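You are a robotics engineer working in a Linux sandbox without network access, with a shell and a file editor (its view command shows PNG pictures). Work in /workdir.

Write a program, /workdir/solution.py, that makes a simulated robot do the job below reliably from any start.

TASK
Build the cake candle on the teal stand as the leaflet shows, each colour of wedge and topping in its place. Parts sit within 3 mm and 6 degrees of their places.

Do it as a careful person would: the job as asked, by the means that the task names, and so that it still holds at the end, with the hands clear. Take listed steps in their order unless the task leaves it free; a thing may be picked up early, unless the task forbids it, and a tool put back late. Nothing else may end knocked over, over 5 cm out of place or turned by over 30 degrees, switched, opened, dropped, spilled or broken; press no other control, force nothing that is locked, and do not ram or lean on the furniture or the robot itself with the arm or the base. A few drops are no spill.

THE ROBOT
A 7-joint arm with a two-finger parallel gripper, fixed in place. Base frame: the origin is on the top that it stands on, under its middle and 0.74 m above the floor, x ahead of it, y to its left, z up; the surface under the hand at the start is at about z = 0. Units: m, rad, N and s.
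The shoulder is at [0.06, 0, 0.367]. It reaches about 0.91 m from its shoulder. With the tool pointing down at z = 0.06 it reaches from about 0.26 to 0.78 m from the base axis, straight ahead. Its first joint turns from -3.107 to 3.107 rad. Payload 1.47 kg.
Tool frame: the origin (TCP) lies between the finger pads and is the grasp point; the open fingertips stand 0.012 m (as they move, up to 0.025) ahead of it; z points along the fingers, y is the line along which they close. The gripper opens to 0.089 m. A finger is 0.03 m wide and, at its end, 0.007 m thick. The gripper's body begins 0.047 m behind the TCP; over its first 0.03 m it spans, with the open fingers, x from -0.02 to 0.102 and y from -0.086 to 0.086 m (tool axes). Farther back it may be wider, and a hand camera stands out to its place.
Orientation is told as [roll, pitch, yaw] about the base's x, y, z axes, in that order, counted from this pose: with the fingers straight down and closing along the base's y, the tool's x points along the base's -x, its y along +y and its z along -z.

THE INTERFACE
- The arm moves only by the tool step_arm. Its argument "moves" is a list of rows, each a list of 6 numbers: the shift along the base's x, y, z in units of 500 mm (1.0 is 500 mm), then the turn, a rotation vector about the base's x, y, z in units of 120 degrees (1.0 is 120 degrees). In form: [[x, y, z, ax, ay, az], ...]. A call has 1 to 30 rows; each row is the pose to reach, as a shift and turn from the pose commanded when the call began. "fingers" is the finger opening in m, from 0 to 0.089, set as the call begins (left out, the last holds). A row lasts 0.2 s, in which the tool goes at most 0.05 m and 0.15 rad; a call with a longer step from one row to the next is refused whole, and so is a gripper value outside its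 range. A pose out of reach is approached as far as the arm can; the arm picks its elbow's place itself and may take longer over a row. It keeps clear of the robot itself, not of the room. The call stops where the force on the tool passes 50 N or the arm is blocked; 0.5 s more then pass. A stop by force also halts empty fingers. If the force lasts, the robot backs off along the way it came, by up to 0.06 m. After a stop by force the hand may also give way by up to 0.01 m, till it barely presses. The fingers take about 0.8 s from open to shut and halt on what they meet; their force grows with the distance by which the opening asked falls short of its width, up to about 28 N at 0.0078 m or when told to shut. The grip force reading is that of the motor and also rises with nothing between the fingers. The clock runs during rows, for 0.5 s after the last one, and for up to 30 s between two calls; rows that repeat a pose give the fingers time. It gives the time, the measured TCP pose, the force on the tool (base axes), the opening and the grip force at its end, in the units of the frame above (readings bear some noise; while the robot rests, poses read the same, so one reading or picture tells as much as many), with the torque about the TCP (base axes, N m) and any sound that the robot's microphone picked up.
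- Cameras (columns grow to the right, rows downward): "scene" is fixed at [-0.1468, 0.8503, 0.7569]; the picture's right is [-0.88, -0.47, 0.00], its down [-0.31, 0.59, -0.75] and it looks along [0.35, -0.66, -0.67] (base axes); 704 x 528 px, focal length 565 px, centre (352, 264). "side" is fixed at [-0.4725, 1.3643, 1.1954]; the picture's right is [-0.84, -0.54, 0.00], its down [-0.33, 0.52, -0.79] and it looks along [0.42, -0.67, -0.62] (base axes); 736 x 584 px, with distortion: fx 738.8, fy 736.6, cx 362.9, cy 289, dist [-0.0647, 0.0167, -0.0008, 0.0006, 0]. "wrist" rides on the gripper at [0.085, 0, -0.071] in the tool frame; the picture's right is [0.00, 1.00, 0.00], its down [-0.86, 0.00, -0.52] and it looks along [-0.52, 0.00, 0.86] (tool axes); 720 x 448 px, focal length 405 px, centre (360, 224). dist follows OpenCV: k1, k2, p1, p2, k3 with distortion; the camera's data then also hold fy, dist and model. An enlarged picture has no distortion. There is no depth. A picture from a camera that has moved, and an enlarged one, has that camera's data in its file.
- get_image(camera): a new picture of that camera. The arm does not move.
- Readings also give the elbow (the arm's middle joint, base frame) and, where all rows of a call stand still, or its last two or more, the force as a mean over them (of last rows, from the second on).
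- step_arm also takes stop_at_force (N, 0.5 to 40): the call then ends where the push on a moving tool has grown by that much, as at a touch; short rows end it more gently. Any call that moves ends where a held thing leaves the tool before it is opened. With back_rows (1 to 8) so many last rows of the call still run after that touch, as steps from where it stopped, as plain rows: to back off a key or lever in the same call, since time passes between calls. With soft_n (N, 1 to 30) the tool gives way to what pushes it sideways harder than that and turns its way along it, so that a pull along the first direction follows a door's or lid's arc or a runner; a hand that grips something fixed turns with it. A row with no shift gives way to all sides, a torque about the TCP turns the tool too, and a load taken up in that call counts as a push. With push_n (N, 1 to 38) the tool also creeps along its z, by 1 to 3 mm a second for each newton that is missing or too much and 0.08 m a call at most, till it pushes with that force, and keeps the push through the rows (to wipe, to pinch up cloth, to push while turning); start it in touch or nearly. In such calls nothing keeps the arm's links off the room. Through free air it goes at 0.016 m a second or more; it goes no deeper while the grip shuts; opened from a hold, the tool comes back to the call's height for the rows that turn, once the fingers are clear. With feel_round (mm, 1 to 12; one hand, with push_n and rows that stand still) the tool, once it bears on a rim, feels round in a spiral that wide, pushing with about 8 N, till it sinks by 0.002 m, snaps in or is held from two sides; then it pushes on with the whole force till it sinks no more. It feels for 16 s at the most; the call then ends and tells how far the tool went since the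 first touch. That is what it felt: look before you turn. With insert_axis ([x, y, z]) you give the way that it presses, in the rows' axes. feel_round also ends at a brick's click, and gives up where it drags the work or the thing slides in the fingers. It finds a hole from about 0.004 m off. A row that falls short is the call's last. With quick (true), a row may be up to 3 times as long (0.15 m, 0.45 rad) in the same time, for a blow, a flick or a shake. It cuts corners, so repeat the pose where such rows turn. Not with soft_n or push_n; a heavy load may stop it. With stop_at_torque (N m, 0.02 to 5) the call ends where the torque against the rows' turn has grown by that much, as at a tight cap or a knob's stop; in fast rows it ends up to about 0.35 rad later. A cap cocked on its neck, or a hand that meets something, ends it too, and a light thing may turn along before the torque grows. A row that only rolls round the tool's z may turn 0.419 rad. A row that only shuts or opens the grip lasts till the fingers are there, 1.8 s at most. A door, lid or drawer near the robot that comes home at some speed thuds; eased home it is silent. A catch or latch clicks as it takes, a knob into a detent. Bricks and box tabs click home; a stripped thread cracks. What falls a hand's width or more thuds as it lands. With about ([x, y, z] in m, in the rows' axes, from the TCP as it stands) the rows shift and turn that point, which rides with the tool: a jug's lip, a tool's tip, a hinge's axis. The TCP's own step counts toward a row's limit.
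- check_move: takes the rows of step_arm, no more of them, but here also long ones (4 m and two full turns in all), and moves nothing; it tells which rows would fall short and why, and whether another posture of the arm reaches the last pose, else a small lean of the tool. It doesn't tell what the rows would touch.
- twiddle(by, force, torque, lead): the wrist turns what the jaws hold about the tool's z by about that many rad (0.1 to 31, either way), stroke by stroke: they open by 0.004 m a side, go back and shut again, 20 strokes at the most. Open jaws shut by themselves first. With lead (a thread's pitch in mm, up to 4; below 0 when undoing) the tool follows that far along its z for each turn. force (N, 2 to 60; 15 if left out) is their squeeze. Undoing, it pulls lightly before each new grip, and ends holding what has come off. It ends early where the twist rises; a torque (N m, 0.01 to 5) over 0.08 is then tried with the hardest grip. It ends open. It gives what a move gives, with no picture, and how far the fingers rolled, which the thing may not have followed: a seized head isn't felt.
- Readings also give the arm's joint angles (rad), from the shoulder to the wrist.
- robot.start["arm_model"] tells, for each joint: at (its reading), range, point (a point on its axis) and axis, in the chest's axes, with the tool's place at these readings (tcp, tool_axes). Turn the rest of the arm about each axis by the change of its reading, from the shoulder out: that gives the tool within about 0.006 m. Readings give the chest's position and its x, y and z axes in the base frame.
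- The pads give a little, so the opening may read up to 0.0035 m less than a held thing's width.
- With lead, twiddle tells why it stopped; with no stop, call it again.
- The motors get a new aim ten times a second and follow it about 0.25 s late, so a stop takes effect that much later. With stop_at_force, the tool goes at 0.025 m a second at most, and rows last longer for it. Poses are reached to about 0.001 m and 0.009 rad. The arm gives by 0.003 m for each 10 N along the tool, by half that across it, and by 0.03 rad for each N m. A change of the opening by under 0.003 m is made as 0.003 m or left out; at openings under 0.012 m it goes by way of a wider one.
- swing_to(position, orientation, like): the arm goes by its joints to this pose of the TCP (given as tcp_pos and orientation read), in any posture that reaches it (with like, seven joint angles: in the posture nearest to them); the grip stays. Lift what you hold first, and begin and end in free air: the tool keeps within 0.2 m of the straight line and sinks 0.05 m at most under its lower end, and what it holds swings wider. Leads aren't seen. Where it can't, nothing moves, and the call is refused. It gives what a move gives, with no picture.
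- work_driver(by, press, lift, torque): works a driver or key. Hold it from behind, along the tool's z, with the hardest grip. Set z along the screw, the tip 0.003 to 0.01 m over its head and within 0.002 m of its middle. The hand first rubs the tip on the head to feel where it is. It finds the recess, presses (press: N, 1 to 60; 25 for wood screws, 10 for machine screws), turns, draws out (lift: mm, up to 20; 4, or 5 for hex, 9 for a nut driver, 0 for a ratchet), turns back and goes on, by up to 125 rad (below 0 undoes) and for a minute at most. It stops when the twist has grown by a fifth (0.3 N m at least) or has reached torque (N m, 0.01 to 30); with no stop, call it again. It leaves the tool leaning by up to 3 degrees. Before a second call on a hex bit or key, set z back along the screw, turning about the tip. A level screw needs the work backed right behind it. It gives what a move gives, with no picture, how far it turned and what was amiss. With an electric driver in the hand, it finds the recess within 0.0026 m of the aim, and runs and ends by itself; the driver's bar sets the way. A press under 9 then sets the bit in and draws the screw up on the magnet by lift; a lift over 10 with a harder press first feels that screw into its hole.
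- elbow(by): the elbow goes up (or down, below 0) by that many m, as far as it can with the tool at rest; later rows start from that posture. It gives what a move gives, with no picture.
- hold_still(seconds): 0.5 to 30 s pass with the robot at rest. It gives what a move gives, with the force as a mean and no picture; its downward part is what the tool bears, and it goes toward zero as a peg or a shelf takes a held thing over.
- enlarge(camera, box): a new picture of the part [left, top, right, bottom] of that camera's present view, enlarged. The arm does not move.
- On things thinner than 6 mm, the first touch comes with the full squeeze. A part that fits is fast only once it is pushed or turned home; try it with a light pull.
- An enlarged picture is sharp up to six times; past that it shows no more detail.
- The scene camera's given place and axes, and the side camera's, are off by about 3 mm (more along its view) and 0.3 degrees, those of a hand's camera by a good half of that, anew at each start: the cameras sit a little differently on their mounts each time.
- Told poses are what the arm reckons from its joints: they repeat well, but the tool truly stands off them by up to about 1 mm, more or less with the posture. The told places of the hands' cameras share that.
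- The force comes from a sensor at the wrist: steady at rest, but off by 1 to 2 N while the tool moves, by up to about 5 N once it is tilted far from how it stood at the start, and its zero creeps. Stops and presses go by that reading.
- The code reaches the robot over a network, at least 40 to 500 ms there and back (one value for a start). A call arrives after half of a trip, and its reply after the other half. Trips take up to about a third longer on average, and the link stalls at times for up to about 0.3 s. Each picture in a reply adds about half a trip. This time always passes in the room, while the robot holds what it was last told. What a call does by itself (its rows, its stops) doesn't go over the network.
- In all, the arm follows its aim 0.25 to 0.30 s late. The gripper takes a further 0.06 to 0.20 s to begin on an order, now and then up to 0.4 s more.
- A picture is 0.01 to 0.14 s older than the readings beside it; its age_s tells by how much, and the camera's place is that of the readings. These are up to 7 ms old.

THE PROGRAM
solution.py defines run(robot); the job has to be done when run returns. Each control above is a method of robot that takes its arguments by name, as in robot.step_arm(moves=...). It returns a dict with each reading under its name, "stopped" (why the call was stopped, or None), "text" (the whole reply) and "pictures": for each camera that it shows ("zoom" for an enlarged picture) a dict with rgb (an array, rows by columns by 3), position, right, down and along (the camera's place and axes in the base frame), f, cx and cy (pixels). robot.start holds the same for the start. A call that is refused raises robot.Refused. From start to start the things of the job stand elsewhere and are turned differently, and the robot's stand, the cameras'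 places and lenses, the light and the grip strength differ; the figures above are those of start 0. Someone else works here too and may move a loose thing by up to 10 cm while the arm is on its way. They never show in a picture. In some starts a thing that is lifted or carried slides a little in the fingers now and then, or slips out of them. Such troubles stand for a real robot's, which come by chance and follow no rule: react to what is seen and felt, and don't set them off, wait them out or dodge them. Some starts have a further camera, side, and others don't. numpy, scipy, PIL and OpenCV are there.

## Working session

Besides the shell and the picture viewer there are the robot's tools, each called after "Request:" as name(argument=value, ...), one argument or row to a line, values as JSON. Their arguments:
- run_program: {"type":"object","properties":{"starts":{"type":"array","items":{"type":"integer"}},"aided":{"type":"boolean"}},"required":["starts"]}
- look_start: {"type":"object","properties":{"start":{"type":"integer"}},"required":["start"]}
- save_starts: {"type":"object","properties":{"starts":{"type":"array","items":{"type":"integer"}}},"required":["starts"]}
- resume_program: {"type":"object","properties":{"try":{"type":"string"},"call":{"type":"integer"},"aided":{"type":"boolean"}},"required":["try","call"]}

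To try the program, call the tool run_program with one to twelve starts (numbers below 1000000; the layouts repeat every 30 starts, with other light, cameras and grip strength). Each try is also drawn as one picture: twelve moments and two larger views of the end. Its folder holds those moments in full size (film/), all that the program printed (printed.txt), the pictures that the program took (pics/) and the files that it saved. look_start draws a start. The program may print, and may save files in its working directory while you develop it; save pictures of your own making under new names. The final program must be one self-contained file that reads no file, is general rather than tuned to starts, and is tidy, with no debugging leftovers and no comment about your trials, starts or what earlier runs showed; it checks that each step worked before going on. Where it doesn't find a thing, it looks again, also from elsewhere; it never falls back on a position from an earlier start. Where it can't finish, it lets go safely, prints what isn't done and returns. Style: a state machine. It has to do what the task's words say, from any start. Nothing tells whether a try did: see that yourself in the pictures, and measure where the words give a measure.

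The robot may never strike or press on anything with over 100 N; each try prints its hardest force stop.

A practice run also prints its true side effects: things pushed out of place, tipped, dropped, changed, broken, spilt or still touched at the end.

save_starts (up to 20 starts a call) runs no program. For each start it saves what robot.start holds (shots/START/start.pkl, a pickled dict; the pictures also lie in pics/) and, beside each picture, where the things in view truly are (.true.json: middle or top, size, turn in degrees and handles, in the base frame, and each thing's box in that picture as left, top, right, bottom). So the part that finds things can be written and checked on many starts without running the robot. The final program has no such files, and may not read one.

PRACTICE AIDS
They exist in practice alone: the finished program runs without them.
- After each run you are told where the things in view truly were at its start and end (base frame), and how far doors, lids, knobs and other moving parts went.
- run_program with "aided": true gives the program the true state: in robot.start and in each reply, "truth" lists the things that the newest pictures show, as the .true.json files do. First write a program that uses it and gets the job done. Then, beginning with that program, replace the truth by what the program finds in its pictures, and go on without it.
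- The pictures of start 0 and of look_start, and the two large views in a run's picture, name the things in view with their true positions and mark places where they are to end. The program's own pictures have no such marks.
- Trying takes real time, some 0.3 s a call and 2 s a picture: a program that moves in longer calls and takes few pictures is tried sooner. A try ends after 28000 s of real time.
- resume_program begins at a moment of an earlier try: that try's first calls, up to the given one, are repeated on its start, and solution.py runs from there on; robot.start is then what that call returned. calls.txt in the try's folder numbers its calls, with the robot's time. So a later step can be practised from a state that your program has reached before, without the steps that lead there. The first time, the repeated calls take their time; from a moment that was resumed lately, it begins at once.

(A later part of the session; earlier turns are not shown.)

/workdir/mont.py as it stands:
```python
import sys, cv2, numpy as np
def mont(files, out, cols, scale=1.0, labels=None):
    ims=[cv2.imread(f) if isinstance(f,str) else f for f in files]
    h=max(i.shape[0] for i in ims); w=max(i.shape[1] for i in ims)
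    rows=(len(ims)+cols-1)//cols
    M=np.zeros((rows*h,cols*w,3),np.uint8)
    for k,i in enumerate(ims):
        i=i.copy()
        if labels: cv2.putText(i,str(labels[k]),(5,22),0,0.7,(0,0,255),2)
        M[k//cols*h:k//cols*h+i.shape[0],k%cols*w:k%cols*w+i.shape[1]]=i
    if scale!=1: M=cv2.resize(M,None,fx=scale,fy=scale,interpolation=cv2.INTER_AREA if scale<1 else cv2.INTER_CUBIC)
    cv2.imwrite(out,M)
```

```bash
cd /workdir; cat > truth.py <<'E'
import json,glob,pickle,numpy as np
def things(i):
    out=[]
    for f in sorted(glob.glob(f'shots/{i}/pics/*.true.json')):
        for t in json.load(open(f))['things']:
            if not any(t['name']==o['name'] and t['centre']==o['centre'] for o in out): out.append(t)
    return out
def start(i): return pickle.load(open(f'shots/{i}/start.pkl','rb'))
E
python3 -c "
from truth import *
import collections
names=collections.Counter()
for i in range(20):
    T=things(i); s=start(i)
    print(i,len(T),s['tcp_pos'],s['orientation'],list(s['pictures']), s['pictures']['scene']['position'], s['pictures']['wrist']['f'])
    for t in T:
        names[t['name']]+=1
        if t['tilt']!=0 or t['name'] in('leaflet','topping rack') or 'stand' in t['name']: print('    ',{k:v for k,v in t.items() if k!='box'})
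print(names)
"
```

```text
0 16 [0.4558, -0.0815, 0.3259] [-0.002, 0.0, 0.0] ['scene', 'wrist', 'side'] [-0.1468  0.8503  0.7569] 405.2
     {'name': 'topping rack', 'centre': [0.41, -0.02, 0.009], 'size': [0.3, 0.04, 0.018], 'yaw': -90.0, 'tilt': 0, 'foot_top_z': [0.0, 0.018]}
     {'name': 'leaflet', 'centre': [0.574, 0.18, 0.133], 'size': [0.42, 0.193, 0.265], 'yaw': -90.0, 'tilt': 0, 'foot_top_z': [0.0, 0.265]}
1 16 [0.1524, 0.3957, 0.2879] [0.0, 0.0, 0.0] ['scene', 'wrist', 'side'] [-0.2175  0.9878  0.9147] 405.2
     {'name': 'wax strawberry', 'centre': [0.355, 0.271, 0.012], 'size': [0.023, 0.022, 0.035], 'yaw': -89.0, 'tilt': 122, 'foot_top_z': [-0.007, 0.03]}
     {'name': 'wax cream swirl', 'centre': [0.466, 0.153, 0.011], 'size': [0.024, 0.023, 0.033], 'yaw': -70.0, 'tilt': 128, 'foot_top_z': [-0.011, 0.033]}
     {'name': 'teal cake stand', 'centre': [0.27, 0.43, 0.018], 'size': [0.16, 0.16, 0.036], 'yaw': -90.0, 'tilt': 0, 'foot_top_z': [0.0, 0.036]}
     {'name': 'topping rack', 'centre': [0.41, 0.23, 0.009], 'size': [0.3, 0.04, 0.018], 'yaw': -90.0, 'tilt': 0, 'foot_top_z': [0.0, 0.018]}
2 16 [0.4349, 0.2323, 0.3432] [0.0, -0.002, -0.002] ['scene', 'wrist', 'side'] [-0.0599  1.0574  0.745 ] 405.2
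     {'name': 'topping rack', 'centre': [0.41, 0.28, 0.009], 'size': [0.3, 0.04, 0.018], 'yaw': -90.0, 'tilt': 0, 'foot_top_z': [0.0, 0.018]}
     {'name': 'leaflet', 'centre': [0.579, 0.505, 0.133], 'size': [0.42, 0.193, 0.265], 'yaw': -90.0, 'tilt': 0, 'foot_top_z': [0.0, 0.265]}
3 15 [0.4236, 0.3252, 0.3581] [0.002, -0.001, 0.004] ['scene', 'wrist', 'side'] [ 0.2106 -0.3033  0.9651] 405.2
     {'name': 'wax strawberry', 'centre': [0.503, 0.071, 0.012], 'size': [0.023, 0.022, 0.035], 'yaw': -13.0, 'tilt': 122, 'foot_top_z': [-0.01, 0.033]}
     {'name': 'teal cake stand', 'centre': [0.495, 0.184, 0.018], 'size': [0.16, 0.16, 0.036], 'yaw': -135.0, 'tilt': 0, 'foot_top_z': [0.0, 0.036]}
4 15 [0.3396, 0.3183, 0.2789] [0.0, 0.0, 0.0] ['scene', 'wrist', 'side'] [0.7945 0.7109 0.8064] 405.2
     {'name': 'teal cake stand', 'centre': [0.46, 0.078, 0.018], 'size': [0.16, 0.16, 0.036], 'yaw': -135.0, 'tilt': 0, 'foot_top_z': [0.0, 0.036]}
5 16 [0.4222, -0.1897, 0.325] [0.0, 0.0, 0.0] ['scene', 'wrist', 'side'] [0.5005 0.8256 0.7464] 405.2
     {'name': 'wax strawberry', 'centre': [0.322, -0.267, 0.012], 'size': [0.023, 0.022, 0.035], 'yaw': 59.0, 'tilt': 122, 'foot_top_z': [-0.011, 0.034]}
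     {'name': 'wax cream swirl', 'centre': [0.48, -0.107, 0.011], 'size': [0.024, 0.023, 0.033], 'yaw': -72.0, 'tilt': 128, 'foot_top_z': [-0.011, 0.033]}
     {'name': 'topping rack', 'centre': [0.382, -0.127, 0.009], 'size': [0.3, 0.04, 0.018], 'yaw': -135.0, 'tilt': 0, 'foot_top_z': [0.0, 0.018]}
     {'name': 'leaflet', 'centre': [0.639, -0.101, 0.133], 'size': [0.42, 0.193, 0.265], 'yaw': -135.0, 'tilt': 0, 'foot_top_z': [0.0, 0.265]}
6 16 [0.3556, 0.3888, 0.3369] [0.0, 0.002, 0.003] ['scene', 'wrist', 'side'] [-0.1234  1.3203  1.0519] 405.2
     {'name': 'wax blueberry', 'centre': [0.271, 0.267, 0.009], 'size': [0.021, 0.02, 0.027], 'yaw': -93.0, 'tilt': 82, 'foot_top_z': [-0.003, 0.021]}
     {'name': 'leaflet', 'centre': [0.525, 0.444, 0.133], 'size': [0.42, 0.193, 0.265], 'yaw': -91.0, 'tilt': 0, 'foot_top_z': [0.0, 0.265]}
     {'name': 'teal cake stand', 'centre': [0.22, 0.43, 0.018], 'size': [0.16, 0.16, 0.036], 'yaw': -90.0, 'tilt': 0, 'foot_top_z': [0.0, 0.036]}
7 16 [0.4444, -0.1299, 0.3247] [0.003, 0.0, 0.002] ['scene', 'wrist', 'side'] [0.4866 0.9709 0.6301] 405.2
     {'name': 'wax cream swirl', 'centre': [0.39, -0.203, 0.011], 'size': [0.024, 0.023, 0.033], 'yaw': -122.0, 'tilt': 128, 'foot_top_z': [-0.011, 0.033]}
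     {'name': 'leaflet', 'centre': [0.639, -0.101, 0.133], 'size': [0.42, 0.193, 0.265], 'yaw': -135.0, 'tilt': 0, 'foot_top_z': [0.0, 0.265]}
     {'name': 'topping rack', 'centre': [0.382, -0.127, 0.009], 'size': [0.3, 0.04, 0.018], 'yaw': -135.0, 'tilt': 0, 'foot_top_z': [0.0, 0.018]}
8 16 [0.4507, -0.1496, 0.34] [0.0, 0.0, 0.0] ['scene', 'wrist', 'side'] [0.5344 0.905  0.9995] 405.2
     {'name': 'leaflet', 'centre': [0.639, -0.17, 0.133], 'size': [0.42, 0.193, 0.265], 'yaw': -132.0, 'tilt': 0, 'foot_top_z': [0.0, 0.265]}
     {'name': 'topping rack', 'centre': [0.347, -0.233, 0.009], 'size': [0.3, 0.04, 0.018], 'yaw': -135.0, 'tilt': 0, 'foot_top_z': [0.0, 0.018]}
9 15 [0.4137, 0.2075, 0.3338] [0.0, 0.0, 0.0] ['scene', 'wrist', 'side'] [0.642  0.6828 0.7293] 405.2
     {'name': 'teal cake stand', 'centre': [0.46, 0.078, 0.018], 'size': [0.16, 0.16, 0.036], 'yaw': -135.0, 'tilt': 0, 'foot_top_z': [0.0, 0.036]}
10 15 [0.2998, 0.2651, 0.2578] [0.0, 0.0, 0.0] ['scene', 'wrist', 'side'] [0.6694 0.6738 0.9355] 405.2
     {'name': 'wax blueberry', 'centre': [0.363, -0.103, 0.009], 'size': [0.021, 0.02, 0.027], 'yaw': 12.0, 'tilt': 82, 'foot_top_z': [-0.006, 0.024]}
     {'name': 'teal cake stand', 'centre': [0.46, 0.078, 0.018], 'size': [0.16, 0.16, 0.036], 'yaw': -135.0, 'tilt': 0, 'foot_top_z': [0.0, 0.036]}
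11 16 [0.4521, -0.1004, 0.3249] [0.0, 0.0, 0.002] ['scene', 'wrist', 'side'] [0.4661 0.8642 0.7725] 405.2
     {'name': 'topping rack', 'centre': [0.417, -0.021, 0.009], 'size': [0.3, 0.04, 0.018], 'yaw': -135.0, 'tilt': 0, 'foot_top_z': [0.0, 0.018]}
     {'name': 'leaflet', 'centre': [0.671, 0.005, 0.133], 'size': [0.42, 0.193, 0.265], 'yaw': -136.0, 'tilt': 0, 'foot_top_z': [0.0, 0.265]}
12 15 [0.2051, 0.2939, 0.3218] [0.0, 0.0, 0.002] ['scene', 'wrist', 'side'] [0.4155 0.9926 0.6961] 405.2
     {'name': 'teal cake stand', 'centre': [0.46, 0.219, 0.018], 'size': [0.16, 0.16, 0.036], 'yaw': -135.0, 'tilt': 0, 'foot_top_z': [0.0, 0.036]}
13 15 [0.0397, 0.3671, 0.3481] [0.0, -0.002, 0.0] ['scene', 'wrist', 'side'] [-0.1011  0.8758  0.9306] 405.2
     {'name': 'teal cake stand', 'centre': [0.22, 0.48, 0.018], 'size': [0.16, 0.16, 0.036], 'yaw': -90.0, 'tilt': 0, 'foot_top_z': [0.0, 0.036]}
14 16 [0.2563, -0.4636, 0.2745] [0.0, 0.0, 0.0] ['scene', 'wrist', 'side'] [1.1154 0.3161 0.7605] 405.2
     {'name': 'wax strawberry', 'centre': [0.246, -0.42, 0.012], 'size': [0.023, 0.022, 0.035], 'yaw': -58.0, 'tilt': 122, 'foot_top_z': [-0.01, 0.033]}
     {'name': 'topping rack', 'centre': [0.227, -0.369, 0.009], 'size': [0.3, 0.04, 0.018], 'yaw': -179.0, 'tilt': 0, 'foot_top_z': [0.0, 0.018]}
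     {'name': 'leaflet', 'centre': [0.463, -0.53, 0.133], 'size': [0.42, 0.193, 0.265], 'yaw': 178.0, 'tilt': 0, 'foot_top_z': [0.0, 0.265]}
15 15 [0.0762, 0.4462, 0.3365] [0.0, 0.0, 0.0] ['scene', 'wrist', 'side'] [-0.103   1.0717  0.6603] 405.2
     {'name': 'teal cake stand', 'centre': [0.27, 0.48, 0.018], 'size': [0.16, 0.16, 0.036], 'yaw': -90.0, 'tilt': 0, 'foot_top_z': [0.0, 0.036]}
16 16 [0.2141, 0.4778, 0.3132] [0.002, -0.001, 0.0] ['scene', 'wrist', 'side'] [ 0.323  -0.2834  0.8639] 405.2
     {'name': 'wax blueberry', 'centre': [0.342, 0.091, 0.012], 'size': [0.021, 0.02, 0.027], 'yaw': -103.0, 'tilt': 127, 'foot_top_z': [-0.007, 0.031]}
     {'name': 'wax strawberry', 'centre': [0.465, 0.155, 0.012], 'size': [0.023, 0.022, 0.035], 'yaw': 85.0, 'tilt': 122, 'foot_top_z': [-0.007, 0.03]}
     {'name': 'teal cake stand', 'centre': [0.27, 0.38, 0.018], 'size': [0.16, 0.16, 0.036], 'yaw': -90.0, 'tilt': 0, 'foot_top_z': [0.0, 0.036]}
17 16 [0.2654, 0.2892, 0.342] [-0.002, 0.0, -0.002] ['scene', 'wrist', 'side'] [-0.1869  0.9164  0.927 ] 405.2
     {'name': 'teal cake stand', 'centre': [0.27, 0.38, 0.018], 'size': [0.16, 0.16, 0.036], 'yaw': -90.0, 'tilt': 0, 'foot_top_z': [0.0, 0.036]}
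     {'name': 'topping rack', 'centre': [0.41, 0.18, 0.009], 'size': [0.3, 0.04, 0.018], 'yaw': -90.0, 'tilt': 0, 'foot_top_z': [0.0, 0.018]}
18 15 [0.2947, -0.2733, 0.2847] [0.0, 0.0, 0.002] ['scene', 'wrist', 'side'] [ 0.7012 -0.8969  0.8016] 405.2
     {'name': 'wax blueberry', 'centre': [0.57, -0.177, 0.009], 'size': [0.021, 0.02, 0.027], 'yaw': -51.0, 'tilt': 82, 'foot_top_z': [-0.007, 0.025]}
     {'name': 'teal cake stand', 'centre': [0.488, -0.177, 0.018], 'size': [0.16, 0.16, 0.036], 'yaw': -45.0, 'tilt': 0, 'foot_top_z': [0.0, 0.036]}
19 16 [0.453, 0.2828, 0.2725] [0.0, -0.002, 0.004] ['scene', 'wrist', 'side'] [0.5193 1.0881 0.6439] 405.2
     {'name': 'wax strawberry', 'centre': [0.402, 0.0, 0.018], 'size': [0.023, 0.022, 0.035], 'yaw': 79.0, 'tilt': 2, 'foot_top_z': [0.0, 0.036]}
     {'name': 'wax strawberry', 'centre': [0.421, -0.015, 0.012], 'size': [0.023, 0.022, 0.035], 'yaw': -55.0, 'tilt': 122, 'foot_top_z': [-0.01, 0.033]}
     {'name': 'teal cake stand', 'centre': [0.53, 0.219, 0.018], 'size': [0.16, 0.16, 0.036], 'yaw': -135.0, 'tilt': 0, 'foot_top_z': [0.0, 0.036]}
     {'name': 'topping rack', 'centre': [0.488, -0.021, 0.009], 'size': [0.3, 0.04, 0.018], 'yaw': -135.0, 'tilt': 0, 'foot_top_z': [0.0, 0.018]}
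Counter({'pink wax cake wedge': 40, 'wax strawberry': 40, 'brown wax cake wedge': 40, 'wax cream swirl': 40, 'yellow wax cake wedge': 40, 'wax blueberry': 40, 'cream centre candle': 20, 'purple wax flower': 20, 'teal cake stand': 13, 'topping rack': 10, 'leaflet': 8, 'green dinner candle': 1})
```

```bash
cd /workdir; python3 -c "
from truth import *
for i in range(20,30):
    T=things(i); s=start(i)
    print(i,len(T),s['tcp_pos'],s['orientation'],list(s['pictures']), s['pictures']['scene']['position'], s['pictures']['scene']['f'])
    for t in T:
        if t['tilt']!=0 or t['name'] in('leaflet','topping rack') or 'stand' in t['name']: print('    ',{k:v for k,v in t.items() if k!='box'})
"
cat > solution.py <<'E'
import numpy as np, cv2
def run(robot):
    r=robot.enlarge(camera='scene',box=[55,70,300,325])
    print(r['text']); print({k:(v if k!='rgb' else v.shape) for k,v in r['pictures']['zoom'].items()})
    for b in ([100,140,220,240],[170,100,290,200],[130,210,250,310],[200,150,300,240],[220,290,400,400],[270,230,380,320],[180,270,270,370],[320,180,430,260]):
        r=robot.enlarge(camera='scene',box=b)
        print(r['clock'],{k:(v if k!='rgb' else v.shape) for k,v in r['pictures']['zoom'].items()})
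    r=robot.enlarge(camera='wrist',box=[420,110,670,240])
    print(r['clock'],{k:(v if k!='rgb' else v.shape) for k,v in r['pictures']['zoom'].items()})
    r=robot.step_arm(moves=[[0,0,0.02,0,0,0]])
    print(r['text'], r.keys(), r['pictures'].keys())
    r=robot.check_move(moves=[[0,0.5,0.02,0,0,0]])
    print(r)
    r=robot.get_image(camera='wrist')
    print(r['text'], r.keys(), r['pictures'].keys())
    print([a for a in dir(robot) if not a.startswith('__')])
E
```

```text
20 16 [0.4543, -0.0891, 0.3006] [0.0, 0.0, 0.002] ['scene', 'wrist', 'side'] [0.5399 0.9117 0.9061] 640.6
     {'name': 'topping rack', 'centre': [0.453, 0.014, 0.009], 'size': [0.3, 0.04, 0.018], 'yaw': -135.0, 'tilt': 0, 'foot_top_z': [0.0, 0.018]}
     {'name': 'leaflet', 'centre': [0.755, 0.071, 0.133], 'size': [0.42, 0.193, 0.265], 'yaw': -134.0, 'tilt': 0, 'foot_top_z': [0.0, 0.265]}
21 15 [0.3013, -0.3015, 0.2723] [0.0, 0.0, 0.002] ['scene', 'wrist', 'side'] [ 0.5956 -0.9719  0.6313] 665.8
     {'name': 'teal cake stand', 'centre': [0.488, -0.177, 0.018], 'size': [0.16, 0.16, 0.036], 'yaw': -45.0, 'tilt': 0, 'foot_top_z': [0.0, 0.036]}
22 16 [0.1442, 0.3812, 0.329] [0.0, 0.0, 0.0] ['scene', 'wrist', 'side'] [-0.169   1.1666  0.961 ] 725.3
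     {'name': 'teal cake stand', 'centre': [0.27, 0.43, 0.018], 'size': [0.16, 0.16, 0.036], 'yaw': -90.0, 'tilt': 0, 'foot_top_z': [0.0, 0.036]}
     {'name': 'topping rack', 'centre': [0.41, 0.23, 0.009], 'size': [0.3, 0.04, 0.018], 'yaw': -90.0, 'tilt': 0, 'foot_top_z': [0.0, 0.018]}
23 16 [0.4099, -0.2143, 0.3476] [0.0, 0.001, 0.002] ['scene', 'wrist', 'side'] [0.714  0.8182 1.148 ] 725.3
     {'name': 'topping rack', 'centre': [0.453, -0.127, 0.009], 'size': [0.3, 0.04, 0.018], 'yaw': -135.0, 'tilt': 0, 'foot_top_z': [0.0, 0.018]}
     {'name': 'leaflet', 'centre': [0.703, -0.116, 0.133], 'size': [0.42, 0.193, 0.265], 'yaw': -137.0, 'tilt': 0, 'foot_top_z': [0.0, 0.265]}
24 15 [0.3276, -0.3252, 0.2846] [0.0, 0.0, 0.002] ['scene', 'wrist', 'side'] [0.5007 0.6947 0.7882] 579.3
     {'name': 'wax cream swirl', 'centre': [0.303, -0.24, 0.012], 'size': [0.024, 0.023, 0.033], 'yaw': 171.0, 'tilt': 53, 'foot_top_z': [-0.011, 0.035]}
     {'name': 'wax strawberry', 'centre': [0.455, -0.052, 0.012], 'size': [0.023, 0.022, 0.035], 'yaw': 167.0, 'tilt': 122, 'foot_top_z': [-0.01, 0.033]}
     {'name': 'topping rack', 'centre': [0.422, -0.167, 0.009], 'size': [0.3, 0.04, 0.018], 'yaw': -135.0, 'tilt': 0, 'foot_top_z': [0.0, 0.018]}
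25 16 [0.2972, 0.4018, 0.2712] [-0.002, 0.0, 0.002] ['scene', 'wrist', 'side'] [-0.3446  1.2952  0.8197] 725.3
     {'name': 'teal cake stand', 'centre': [0.27, 0.38, 0.018], 'size': [0.16, 0.16, 0.036], 'yaw': -90.0, 'tilt': 0, 'foot_top_z': [0.0, 0.036]}
     {'name': 'leaflet', 'centre': [0.577, 0.393, 0.133], 'size': [0.42, 0.193, 0.265], 'yaw': -90.0, 'tilt': 0, 'foot_top_z': [0.0, 0.265]}
26 15 [0.3625, 0.1483, 0.3227] [0.0, 0.0, -0.002] ['scene', 'wrist', 'side'] [-0.1081  0.9868  0.7737] 545.4
     {'name': 'topping rack', 'centre': [0.41, 0.28, 0.009], 'size': [0.3, 0.04, 0.018], 'yaw': -90.0, 'tilt': 0, 'foot_top_z': [0.0, 0.018]}
27 16 [0.4942, -0.2019, 0.2591] [0.0, 0.0, 0.0] ['scene', 'wrist', 'side'] [0.3853 0.6767 0.9226] 564.2
     {'name': 'topping rack', 'centre': [0.488, -0.092, 0.009], 'size': [0.3, 0.04, 0.018], 'yaw': -135.0, 'tilt': 0, 'foot_top_z': [0.0, 0.018]}
     {'name': 'leaflet', 'centre': [0.76, -0.053, 0.133], 'size': [0.42, 0.193, 0.265], 'yaw': -135.0, 'tilt': 0, 'foot_top_z': [0.0, 0.265]}
28 16 [0.3359, 0.345, 0.3186] [0.0, 0.0, 0.0] ['scene', 'wrist', 'side'] [-0.3681  1.0702  0.9622] 725.3
     {'name': 'teal cake stand', 'centre': [0.27, 0.43, 0.018], 'size': [0.16, 0.16, 0.036], 'yaw': -90.0, 'tilt': 0, 'foot_top_z': [0.0, 0.036]}
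     {'name': 'leaflet', 'centre': [0.574, 0.413, 0.133], 'size': [0.42, 0.193, 0.265], 'yaw': -90.0, 'tilt': 0, 'foot_top_z': [0.0, 0.265]}
29 16 [0.4665, -0.1711, 0.274] [0.0, 0.0, 0.0] ['scene', 'wrist', 'side'] [0.6447 0.903  0.7205] 563.0
     {'name': 'topping rack', 'centre': [0.417, -0.092, 0.009], 'size': [0.3, 0.04, 0.018], 'yaw': -135.0, 'tilt': 0, 'foot_top_z': [0.0, 0.018]}
     {'name': 'leaflet', 'centre': [0.674, -0.07, 0.133], 'size': [0.42, 0.193, 0.265], 'yaw': -133.0, 'tilt': 0, 'foot_top_z': [0.0, 0.265]}
```

Request:
run_program(
  starts=[0],
  aided=true,
)

```text
start 0: the program crashed; ended at 1 s after 2 calls; force stops 0; side effects: none; picture: runs/003_start0/film.png
truly, at the start (base frame, m): pink wax cake wedge middle [0.205, 0.555, 0.024], turned -121.0 degrees; wax strawberry middle [0.353, -0.01, 0.018], turned 162.0 degrees; brown wax cake wedge middle [0.356, 0.331, 0.024], turned -162.0 degrees; wax cream swirl middle [0.327, 0.406, 0.017], turned -137.0 degrees; yellow wax cake wedge middle [0.241, 0.337, 0.024], turned 123.0 degrees; wax blueberry middle [0.401, 0.255, 0.013], turned 154.0 degrees; pink wax cake wedge middle [0.558, -0.169, 0.024], turned -116.0 degrees; wax strawberry middle [0.435, 0.364, 0.018], turned 62.0 degrees; brown wax cake wedge middle [0.118, 0.262, 0.024], turned 116.0 degrees; wax cream swirl middle [0.236, -0.132, 0.017], turned -75.0 degrees; yellow wax cake wedge middle [0.33, -0.187, 0.024], turned -56.0 degrees; wax blueberry middle [0.267, 0.048, 0.013], turned -40.0 degrees; cream centre candle middle [0.34, 0.501, 0.045], turned 116.0 degrees; purple wax flower middle [0.187, -0.038, 0.007], turned -158.0 degrees; topping rack middle [0.41, -0.02, 0.009], turned -90.0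 degrees; leaflet middle [0.574, 0.18, 0.133], turned -90.0 degrees
truly, at the end (base frame, m): pink wax cake wedge middle [0.205, 0.555, 0.024], turned -121.0 degrees; wax strawberry middle [0.353, -0.01, 0.018], turned 162.0 degrees; brown wax cake wedge middle [0.356, 0.331, 0.024], turned -162.0 degrees; wax cream swirl middle [0.327, 0.406, 0.017], turned -137.0 degrees; yellow wax cake wedge middle [0.241, 0.337, 0.024], turned 123.0 degrees; wax blueberry middle [0.401, 0.255, 0.013], turned 154.0 degrees; pink wax cake wedge middle [0.558, -0.169, 0.024], turned -116.0 degrees; wax strawberry middle [0.435, 0.364, 0.018], turned 62.0 degrees; brown wax cake wedge middle [0.118, 0.262, 0.024], turned 116.0 degrees; wax cream swirl middle [0.236, -0.132, 0.017], turned -75.0 degrees; yellow wax cake wedge middle [0.33, -0.187, 0.024], turned -56.0 degrees; wax blueberry middle [0.267, 0.048, 0.013], turned -40.0 degrees; cream centre candle middle [0.34, 0.501, 0.045], turned 116.0 degrees; purple wax flower middle [0.187, -0.038, 0.007], turned -158.0 degrees; topping rack middle [0.41, -0.02, 0.009], turned -90.0 degrees; leaflet middle [0.574, 0.18, 0.133], turned -90.0 degrees
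2.07 times; it has an f, cx and cy of its own
{'position': array([-0.1468,  0.8503,  0.7569]), 'right': array([-0.8846, -0.4663,  0.    ]), 'down': array([-0.3105,  0.589 , -0.7461]), 'along': array([ 0.3479, -0.66  , -0.6658]), 'f': 1169.4, 'cx': 713.3, 'cy': 401.7, 'age_s': 0.092, 'rgb': (528, 704, 3)}
Traceback (most recent call last):
  File "solution.py", line 7, in run
    print(r['clock'],{k:(v if k!='rgb' else v.shape) for k,v in r['pictures']['zoom'].items()})
          ~^^^^^^^^^
KeyError: 'clock'
```

```bash
cd /workdir; sed -i "s/print(r\['clock'\],/print(/" solution.py; cat solution.py; ls -R runs | head -40
```

```text
import numpy as np, cv2
def run(robot):
    r=robot.enlarge(camera='scene',box=[55,70,300,325])
    print(r['text']); print({k:(v if k!='rgb' else v.shape) for k,v in r['pictures']['zoom'].items()})
    for b in ([100,140,220,240],[170,100,290,200],[130,210,250,310],[200,150,300,240],[220,290,400,400],[270,230,380,320],[180,270,270,370],[320,180,430,260]):
        r=robot.enlarge(camera='scene',box=b)
        print({k:(v if k!='rgb' else v.shape) for k,v in r['pictures']['zoom'].items()})
    r=robot.enlarge(camera='wrist',box=[420,110,670,240])
    print({k:(v if k!='rgb' else v.shape) for k,v in r['pictures']['zoom'].items()})
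    r=robot.step_arm(moves=[[0,0,0.02,0,0,0]])
    print(r['text'], r.keys(), r['pictures'].keys())
    r=robot.check_move(moves=[[0,0.5,0.02,0,0,0]])
    print(r)
    r=robot.get_image(camera='wrist')
    print(r['text'], r.keys(), r['pictures'].keys())
    print([a for a in dir(robot) if not a.startswith('__')])
runs:
003_start0

runs/003_start0:
calls.txt
film
film.png
pics
printed.txt
solution.py

runs/003_start0/film:
00_0s.png
01_0s.png
02_0s.png
03_0s.png
04_0s.png
05_0s.png
06_1s.png
07_1s.png
08_1s.png
09_1s.png
10_1s.png
11_1s.png

runs/003_start0/pics:
000_scene.json
000_scene.png
000_side.json
000_side.png
000_wrist.json
000_wrist.png
001_zoom.json
001_zoom.png
002_zoom.json
002_zoom.png
```

Request:
run_program(
  starts=[0],
  aided=true,
)

```text
start 0: the program ran to its end; ended at 5 s after 13 calls; force stops 0; side effects: none; picture: runs/004_start0/film.png
truly, at the start (base frame, m): pink wax cake wedge middle [0.205, 0.555, 0.024], turned -121.0 degrees; wax strawberry middle [0.353, -0.01, 0.018], turned 162.0 degrees; brown wax cake wedge middle [0.356, 0.331, 0.024], turned -162.0 degrees; wax cream swirl middle [0.327, 0.406, 0.017], turned -137.0 degrees; yellow wax cake wedge middle [0.241, 0.337, 0.024], turned 123.0 degrees; wax blueberry middle [0.401, 0.255, 0.013], turned 154.0 degrees; pink wax cake wedge middle [0.558, -0.169, 0.024], turned -116.0 degrees; wax strawberry middle [0.435, 0.364, 0.018], turned 62.0 degrees; brown wax cake wedge middle [0.118, 0.262, 0.024], turned 116.0 degrees; wax cream swirl middle [0.236, -0.132, 0.017], turned -75.0 degrees; yellow wax cake wedge middle [0.33, -0.187, 0.024], turned -56.0 degrees; wax blueberry middle [0.267, 0.048, 0.013], turned -40.0 degrees; cream centre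 candle middle [0.34, 0.501, 0.045], turned 116.0 degrees; purple wax flower middle [0.187, -0.038, 0.007], turned -158.0 degrees; topping rack middle [0.41, -0.02, 0.009], turned -90.0 degrees; leaflet middle [0.574, 0.18, 0.133], turned -90.0 degrees
truly, at the end (base frame, m): pink wax cake wedge middle [0.205, 0.555, 0.024], turned -121.0 degrees; wax strawberry middle [0.353, -0.01, 0.018], turned 162.0 degrees; brown wax cake wedge middle [0.356, 0.331, 0.024], turned -162.0 degrees; wax cream swirl middle [0.327, 0.406, 0.017], turned -137.0 degrees; yellow wax cake wedge middle [0.241, 0.337, 0.024], turned 123.0 degrees; wax blueberry middle [0.401, 0.255, 0.013], turned 154.0 degrees; pink wax cake wedge middle [0.558, -0.169, 0.024], turned -116.0 degrees; wax strawberry middle [0.435, 0.364, 0.018], turned 62.0 degrees; brown wax cake wedge middle [0.118, 0.262, 0.024], turned 116.0 degrees; wax cream swirl middle [0.236, -0.132, 0.017], turned -75.0 degrees; yellow wax cake wedge middle [0.33, -0.187, 0.024], turned -56.0 degrees; wax blueberry middle [0.267, 0.048, 0.013], turned -40.0 degrees; cream centre candle middle [0.34, 0.501, 0.045], turned 116.0 degrees; purple wax flower middle [0.187, -0.038, 0.007], turned -158.0 degrees; topping rack middle [0.41, -0.02, 0.009], turned -90.0 degrees; leaflet middle [0.574, 0.18, 0.133], turned -90.0 degrees
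th': [{'name': 'pink wax cake wedge', 'centre': [0.205, 0.555, 0.024], 'size': [0.048, 0.066, 0.047], 'yaw': -121.0, 'tilt': 0, 'foot_top_z': [0.0, 0.047]}, {'name': 'wax strawberry', 'centre': [0.353, -0.01, 0.018], 'size': [0.023, 0.022, 0.035], 'yaw': 162.0, 'tilt': 0, 'foot_top_z': [0.0, 0.035]}, {'name': 'brown wax cake wedge', 'centre': [0.356, 0.331, 0.024], 'size': [0.048, 0.066, 0.047], 'yaw': -162.0, 'tilt': 0, 'foot_top_z': [0.0, 0.047]}, {'name': 'wax cream swirl', 'centre': [0.327, 0.406, 0.017], 'size': [0.024, 0.023, 0.033], 'yaw': -137.0, 'tilt': 0, 'foot_top_z': [0.0, 0.033]}, {'name': 'yellow wax cake wedge', 'centre': [0.241, 0.337, 0.024], 'size': [0.048, 0.066, 0.047], 'yaw': 123.0, 'tilt': 0, 'foot_top_z': [0.0, 0.047]}, {'name': 'wax blueberry', 'centre': [0.401, 0.255, 0.013], 'size': [0.021, 0.02, 0.027], 'yaw': 154.0, 'tilt': 0, 'foot_top_z': [0.0, 0.027]}, {'name': 'pink wax cake wedge', 'centre': [0.558, -0.169, 0.024], 'size': [0.048, 0.066, 0.047], 'yaw': -116.0, 'tilt': 0, 'foot_top_z': [0.0, 0.047]}, {'name': 'wax strawberry', 'centre': [0.435, 0.364, 0.018], 'size': [0.023, 0.022, 0.035], 'yaw': 62.0, 'tilt': 0, 'foot_top_z': [0.0, 0.035]}, {'name': 'brown wax cake wedge', 'centre': [0.118, 0.262, 0.024], 'size': [0.048, 0.066, 0.047], 'yaw': 116.0, 'tilt': 0, 'foot_top_z': [0.0, 0.047]}, {'name': 'wax cream swirl', 'centre': [0.236, -0.132, 0.017], 'size': [0.024, 0.023, 0.033], 'yaw': -75.0, 'tilt': 0, 'foot_top_z': [0.0, 0.033]}, {'name': 'yellow wax cake wedge', 'centre': [0.33, -0.187, 0.024], 'size': [0.048, 0.066, 0.047], 'yaw': -56.0, 'tilt': 0, 'foot_top_z': [0.0, 0.047]}, {'name': 'wax blueberry', 'centre': [0.267, 0.048, 0.013], 'size': [0.021, 0.02, 0.027], 'yaw': -40.0, 'tilt': 0, 'foot_top_z': [0.0, 0.027]}, {'name': 'cream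 centre candle', 'centre': [0.34, 0.501, 0.045], 'size': [0.042, 0.042, 0.09], 'yaw': 116.0, 'tilt': 0, 'foot_top_z': [0.0, 0.09]}, {'name': 'purple wax flower', 'centre': [0.187, -0.038, 0.007], 'size': [0.035, 0.035, 0.013], 'yaw': -158.0, 'tilt': 0, 'foot_top_z': [0.0, 0.013]}, {'name': 'topping rack', 'centre': [0.41, -0.02, 0.009], 'size': [0.3, 0.04, 0.018], 'yaw': -90.0, 'tilt': 0, 'foot_top_z': [0.0, 0.018]}, {'name': 'leaflet', 'centre': [0.574, 0.18, 0.133], 'size': [0.42, 0.193, 0.265], 'yaw': -90.0, 'tilt': 0, 'foot_top_z': [0.0, 0.265]}], 'pictures': {}}
taken dict_keys(['stopped', 'text', 'taken', 'truth', 'pictures']) dict_keys(['wrist'])
['Refused', '_answer', '_n', 'start']
```

```bash
cd /workdir; R=runs/004_start0; cut -c1-900 $R/printed.txt; cat $R/calls.txt | cut -c1-200; ls $R/pics; python3 -c "
from mont import *
mont(['$R/pics/%03d_zoom.png'%i for i in (1,2,3,4,5,10)],'tmp/a.png',3)
mont(['$R/pics/%03d_zoom.png'%i for i in (6,7,8,9)],'tmp/b.png',2)"
```

```text
2.07 times; it has an f, cx and cy of its own
{'position': array([-0.1468,  0.8503,  0.7569]), 'right': array([-0.8846, -0.4663,  0.    ]), 'down': array([-0.3105,  0.589 , -0.7461]), 'along': array([ 0.3479, -0.66  , -0.6658]), 'f': 1169.4, 'cx': 713.3, 'cy': 401.7, 'age_s': 0.092, 'rgb': (528, 704, 3)}
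{'position': array([-0.1468,  0.8503,  0.7569]), 'right': array([-0.8846, -0.4663,  0.    ]), 'down': array([-0.3105,  0.589 , -0.7461]), 'along': array([ 0.3479, -0.66  , -0.6658]), 'f': 2982.1, 'cx': 1365.8, 'cy': 654.7, 'age_s': 0.085, 'rgb': (528, 704, 3)}
{'position': array([-0.1468,  0.8503,  0.7569]), 'right': array([-0.8846, -0.4663,  0.    ]), 'down': array([-0.3105,  0.589 , -0.7461]), 'along': array([ 0.3479, -0.66  , -0.6658]), 'f': 2982.1, 'cx': 996.2, 'cy': 865.9, 'age_s': 0.102, 'rgb': (528, 704, 3)}
{'position': array([-0.1468,  0.8503,  0.7569]), 'right': array([-0.8846, -0.4663,  0.    ]), 'down': array([-0.3105,  0.589 , -0.7461]), 'along': array([ 0.3479, -0.66  , -0.6658]), 'f': 2982.1, 'cx': 1207.4, 'cy': 285.1, 'age_s': 0.095, 'rgb': (528, 704, 3)}
{'position': array([-0.1468,  0.8503,  0.7569]), 'right': array([-0.8846, -0.4663,  0.    ]), 'down': array([-0.3105,  0.589 , -0.7461]), 'along': array([ 0.3479, -0.66  , -0.6658]), 'f': 3313.4, 'cx': 950.4, 'cy': 668.8, 'age_s': 0.079, 'rgb': (528, 704, 3)}
{'position': array([-0.1468,  0.8503,  0.7569]), 'right': array([-0.8846, -0.4663,  0.    ]), 'down': array([-0.3105,  0.589 , -0.7461]), 'along': array([ 0.3479, -0.66  , -0.6658]), 'f': 2209.0, 'cx': 516.3, 'cy': -52.8, 'age_s': 0.096, 'rgb': (528, 704, 3)}
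{'position': array([-0.1468,  0.8503,  0.7569]), 'right': array([-0.8846, -0.4663,  0.    ]), 'down': array([-0.3105,  0.589 , -0.7461]), 'along': array([ 0.3479, -0.66  , -0.6658]), 'f': 3313.4, 'cx': 510.4, 'cy': 199.5, 'age_s': 0.109, 'rgb': (528, 704, 3)}
{'position': array([-0.1468,  0.8503,  0.7569]), 'right': array([-0.8846, -0.4663,  0.    ]), 'down': array([-0.3105,  0.589 , -0.7461]), 'along': array([ 0.3479, -0.66  , -0.6658]), 'f': 2982.1, 'cx': 1022.6, 'cy': -31.7, 'age_s': 0.103, 'rgb': (528, 704, 3)}
{'position': array([-0.1468,  0.8503,  0.7569]), 'right': array([-0.8846, -0.4663,  0.    ]), 'down': array([-0.3105,  0.589 , -0.7461]), 'along': array([ 0.3479, -0.66  , -0.6658]), 'f': 3614.7, 'cx': 204.8, 'cy': 545.6, 'age_s': 0.106, 'rgb': (528, 704, 3)}
{'position': array([ 0.3706, -0.0807,  0.3975]), 'right': array([-0.0013,  1.    , -0.0011]), 'down': array([0.8559, 0.0017, 0.5171]), 'along': array([ 5.171e-01, -3.000e-04, -8.559e-01]), 'f': 1166.9, 'cx': -172.8, 'cy': 365.1, 'age_s': 0.09, 'rgb': (448, 720, 3)}
clock: 4.6
tcp_pos: [0.4556, -0.0814, 0.3358]
orientation: [-0.002, -0.002, 0.0]
wrist_force: [0.1, 0.0, -0.4]
ft_torque: [-0.01, 0.01, 0.0]
opening: 0.0888
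grasp_force: 0.0
joint angles: [-1.745, -0.934, 1.162, 2.183, 0.833, 1.489, 2.248]
elbow: [0.1461, 0.2111, 0.558]
joints allow a turn about the tool's z of: [1.047, -5.934]
chest position: [-0.0001, -0.0001, 0.3671]
chest axes: [[1.0, 0.0, 0.0], [0.0, 1.0, 0.0], [0.0, 0.0, 1.0]] dict_keys(['stopped', 'text', 'clock', 'tcp_pos', 'orientation', 'wrist_force', 'ft_torque', 'opening', 'grasp_force', 'joint angles', 'elbow', "joints allow a turn about the tool's z of", 'chest position', 'chest axes', 'truth', 'pictures']) dict_keys([])
{'stopped': None, 'text': 'every row is in reach', 'every row is in reach': '', 'truth': [{'name': 'pink wax cake wedge', 'centre': [0.205, 0.555, 0.024], 'size': [0.048, 0.066, 0.047], 'yaw': -121.0, 'tilt': 0, 'foot_top_z': [0.0, 0.047]}, {'name': 'wax strawberry', 'centre': [0.353, -0.01, 0.018], 'size': [0.023, 0.022, 0.035], 'yaw': 162.0, 'tilt': 0, 'foot_top_z': [0.0, 0.035]}, {'name': 'brown wax cake wedge', 'centre': [0.356, 0.331, 0.024], 'size': [0.048, 0.066, 0.047], 'yaw': -162.0, 'tilt': 0, 'foot_top_z': [0.0, 0.047]}, {'name': 'wax cream swirl', 'centre': [0.327, 0.406, 0.017], 'size': [0.024, 0.023, 0.033], 'yaw': -137.0, 'tilt': 0, 'foot_top_z': [0.0, 0.033]}, {'name': 'yellow wax cake wedge', 'centre': [0.241, 0.337, 0.024], 'size': [0.048, 0.066, 0.047], 'yaw': 123.0, 'tilt': 0, 'foot_top_z': [0.0, 0.047]}, {'name': 'wax blueberry', 'centre': [0.401, 0.255, 0.013], 'siz
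taken dict_keys(['stopped', 'text', 'taken', 'truth', 'pictures']) dict_keys(['wrist'])
['Refused', '_answer', '_n', 'start']
1 0.2 s enlarge
2 0.5 s enlarge
3 0.9 s enlarge
4 1.2 s enlarge
5 1.6 s enlarge
6 1.9 s enlarge
7 2.3 s enlarge
8 2.7 s enlarge
9 3.1 s enlarge
10 3.4 s enlarge
11 4.6 s step_arm
12 4.8 s check_move
13 5.1 s get_image
000_scene.json
000_scene.png
000_side.json
000_side.png
000_wrist.json
000_wrist.png
001_zoom.json
001_zoom.png
002_zoom.json
002_zoom.png
003_zoom.json
003_zoom.png
004_zoom.json
004_zoom.png
005_zoom.json
005_zoom.png
006_zoom.json
006_zoom.png
007_zoom.json
007_zoom.png
008_zoom.json
008_zoom.png
009_zoom.json
009_zoom.png
010_zoom.json
010_zoom.png
013_wrist.json
013_wrist.png
```

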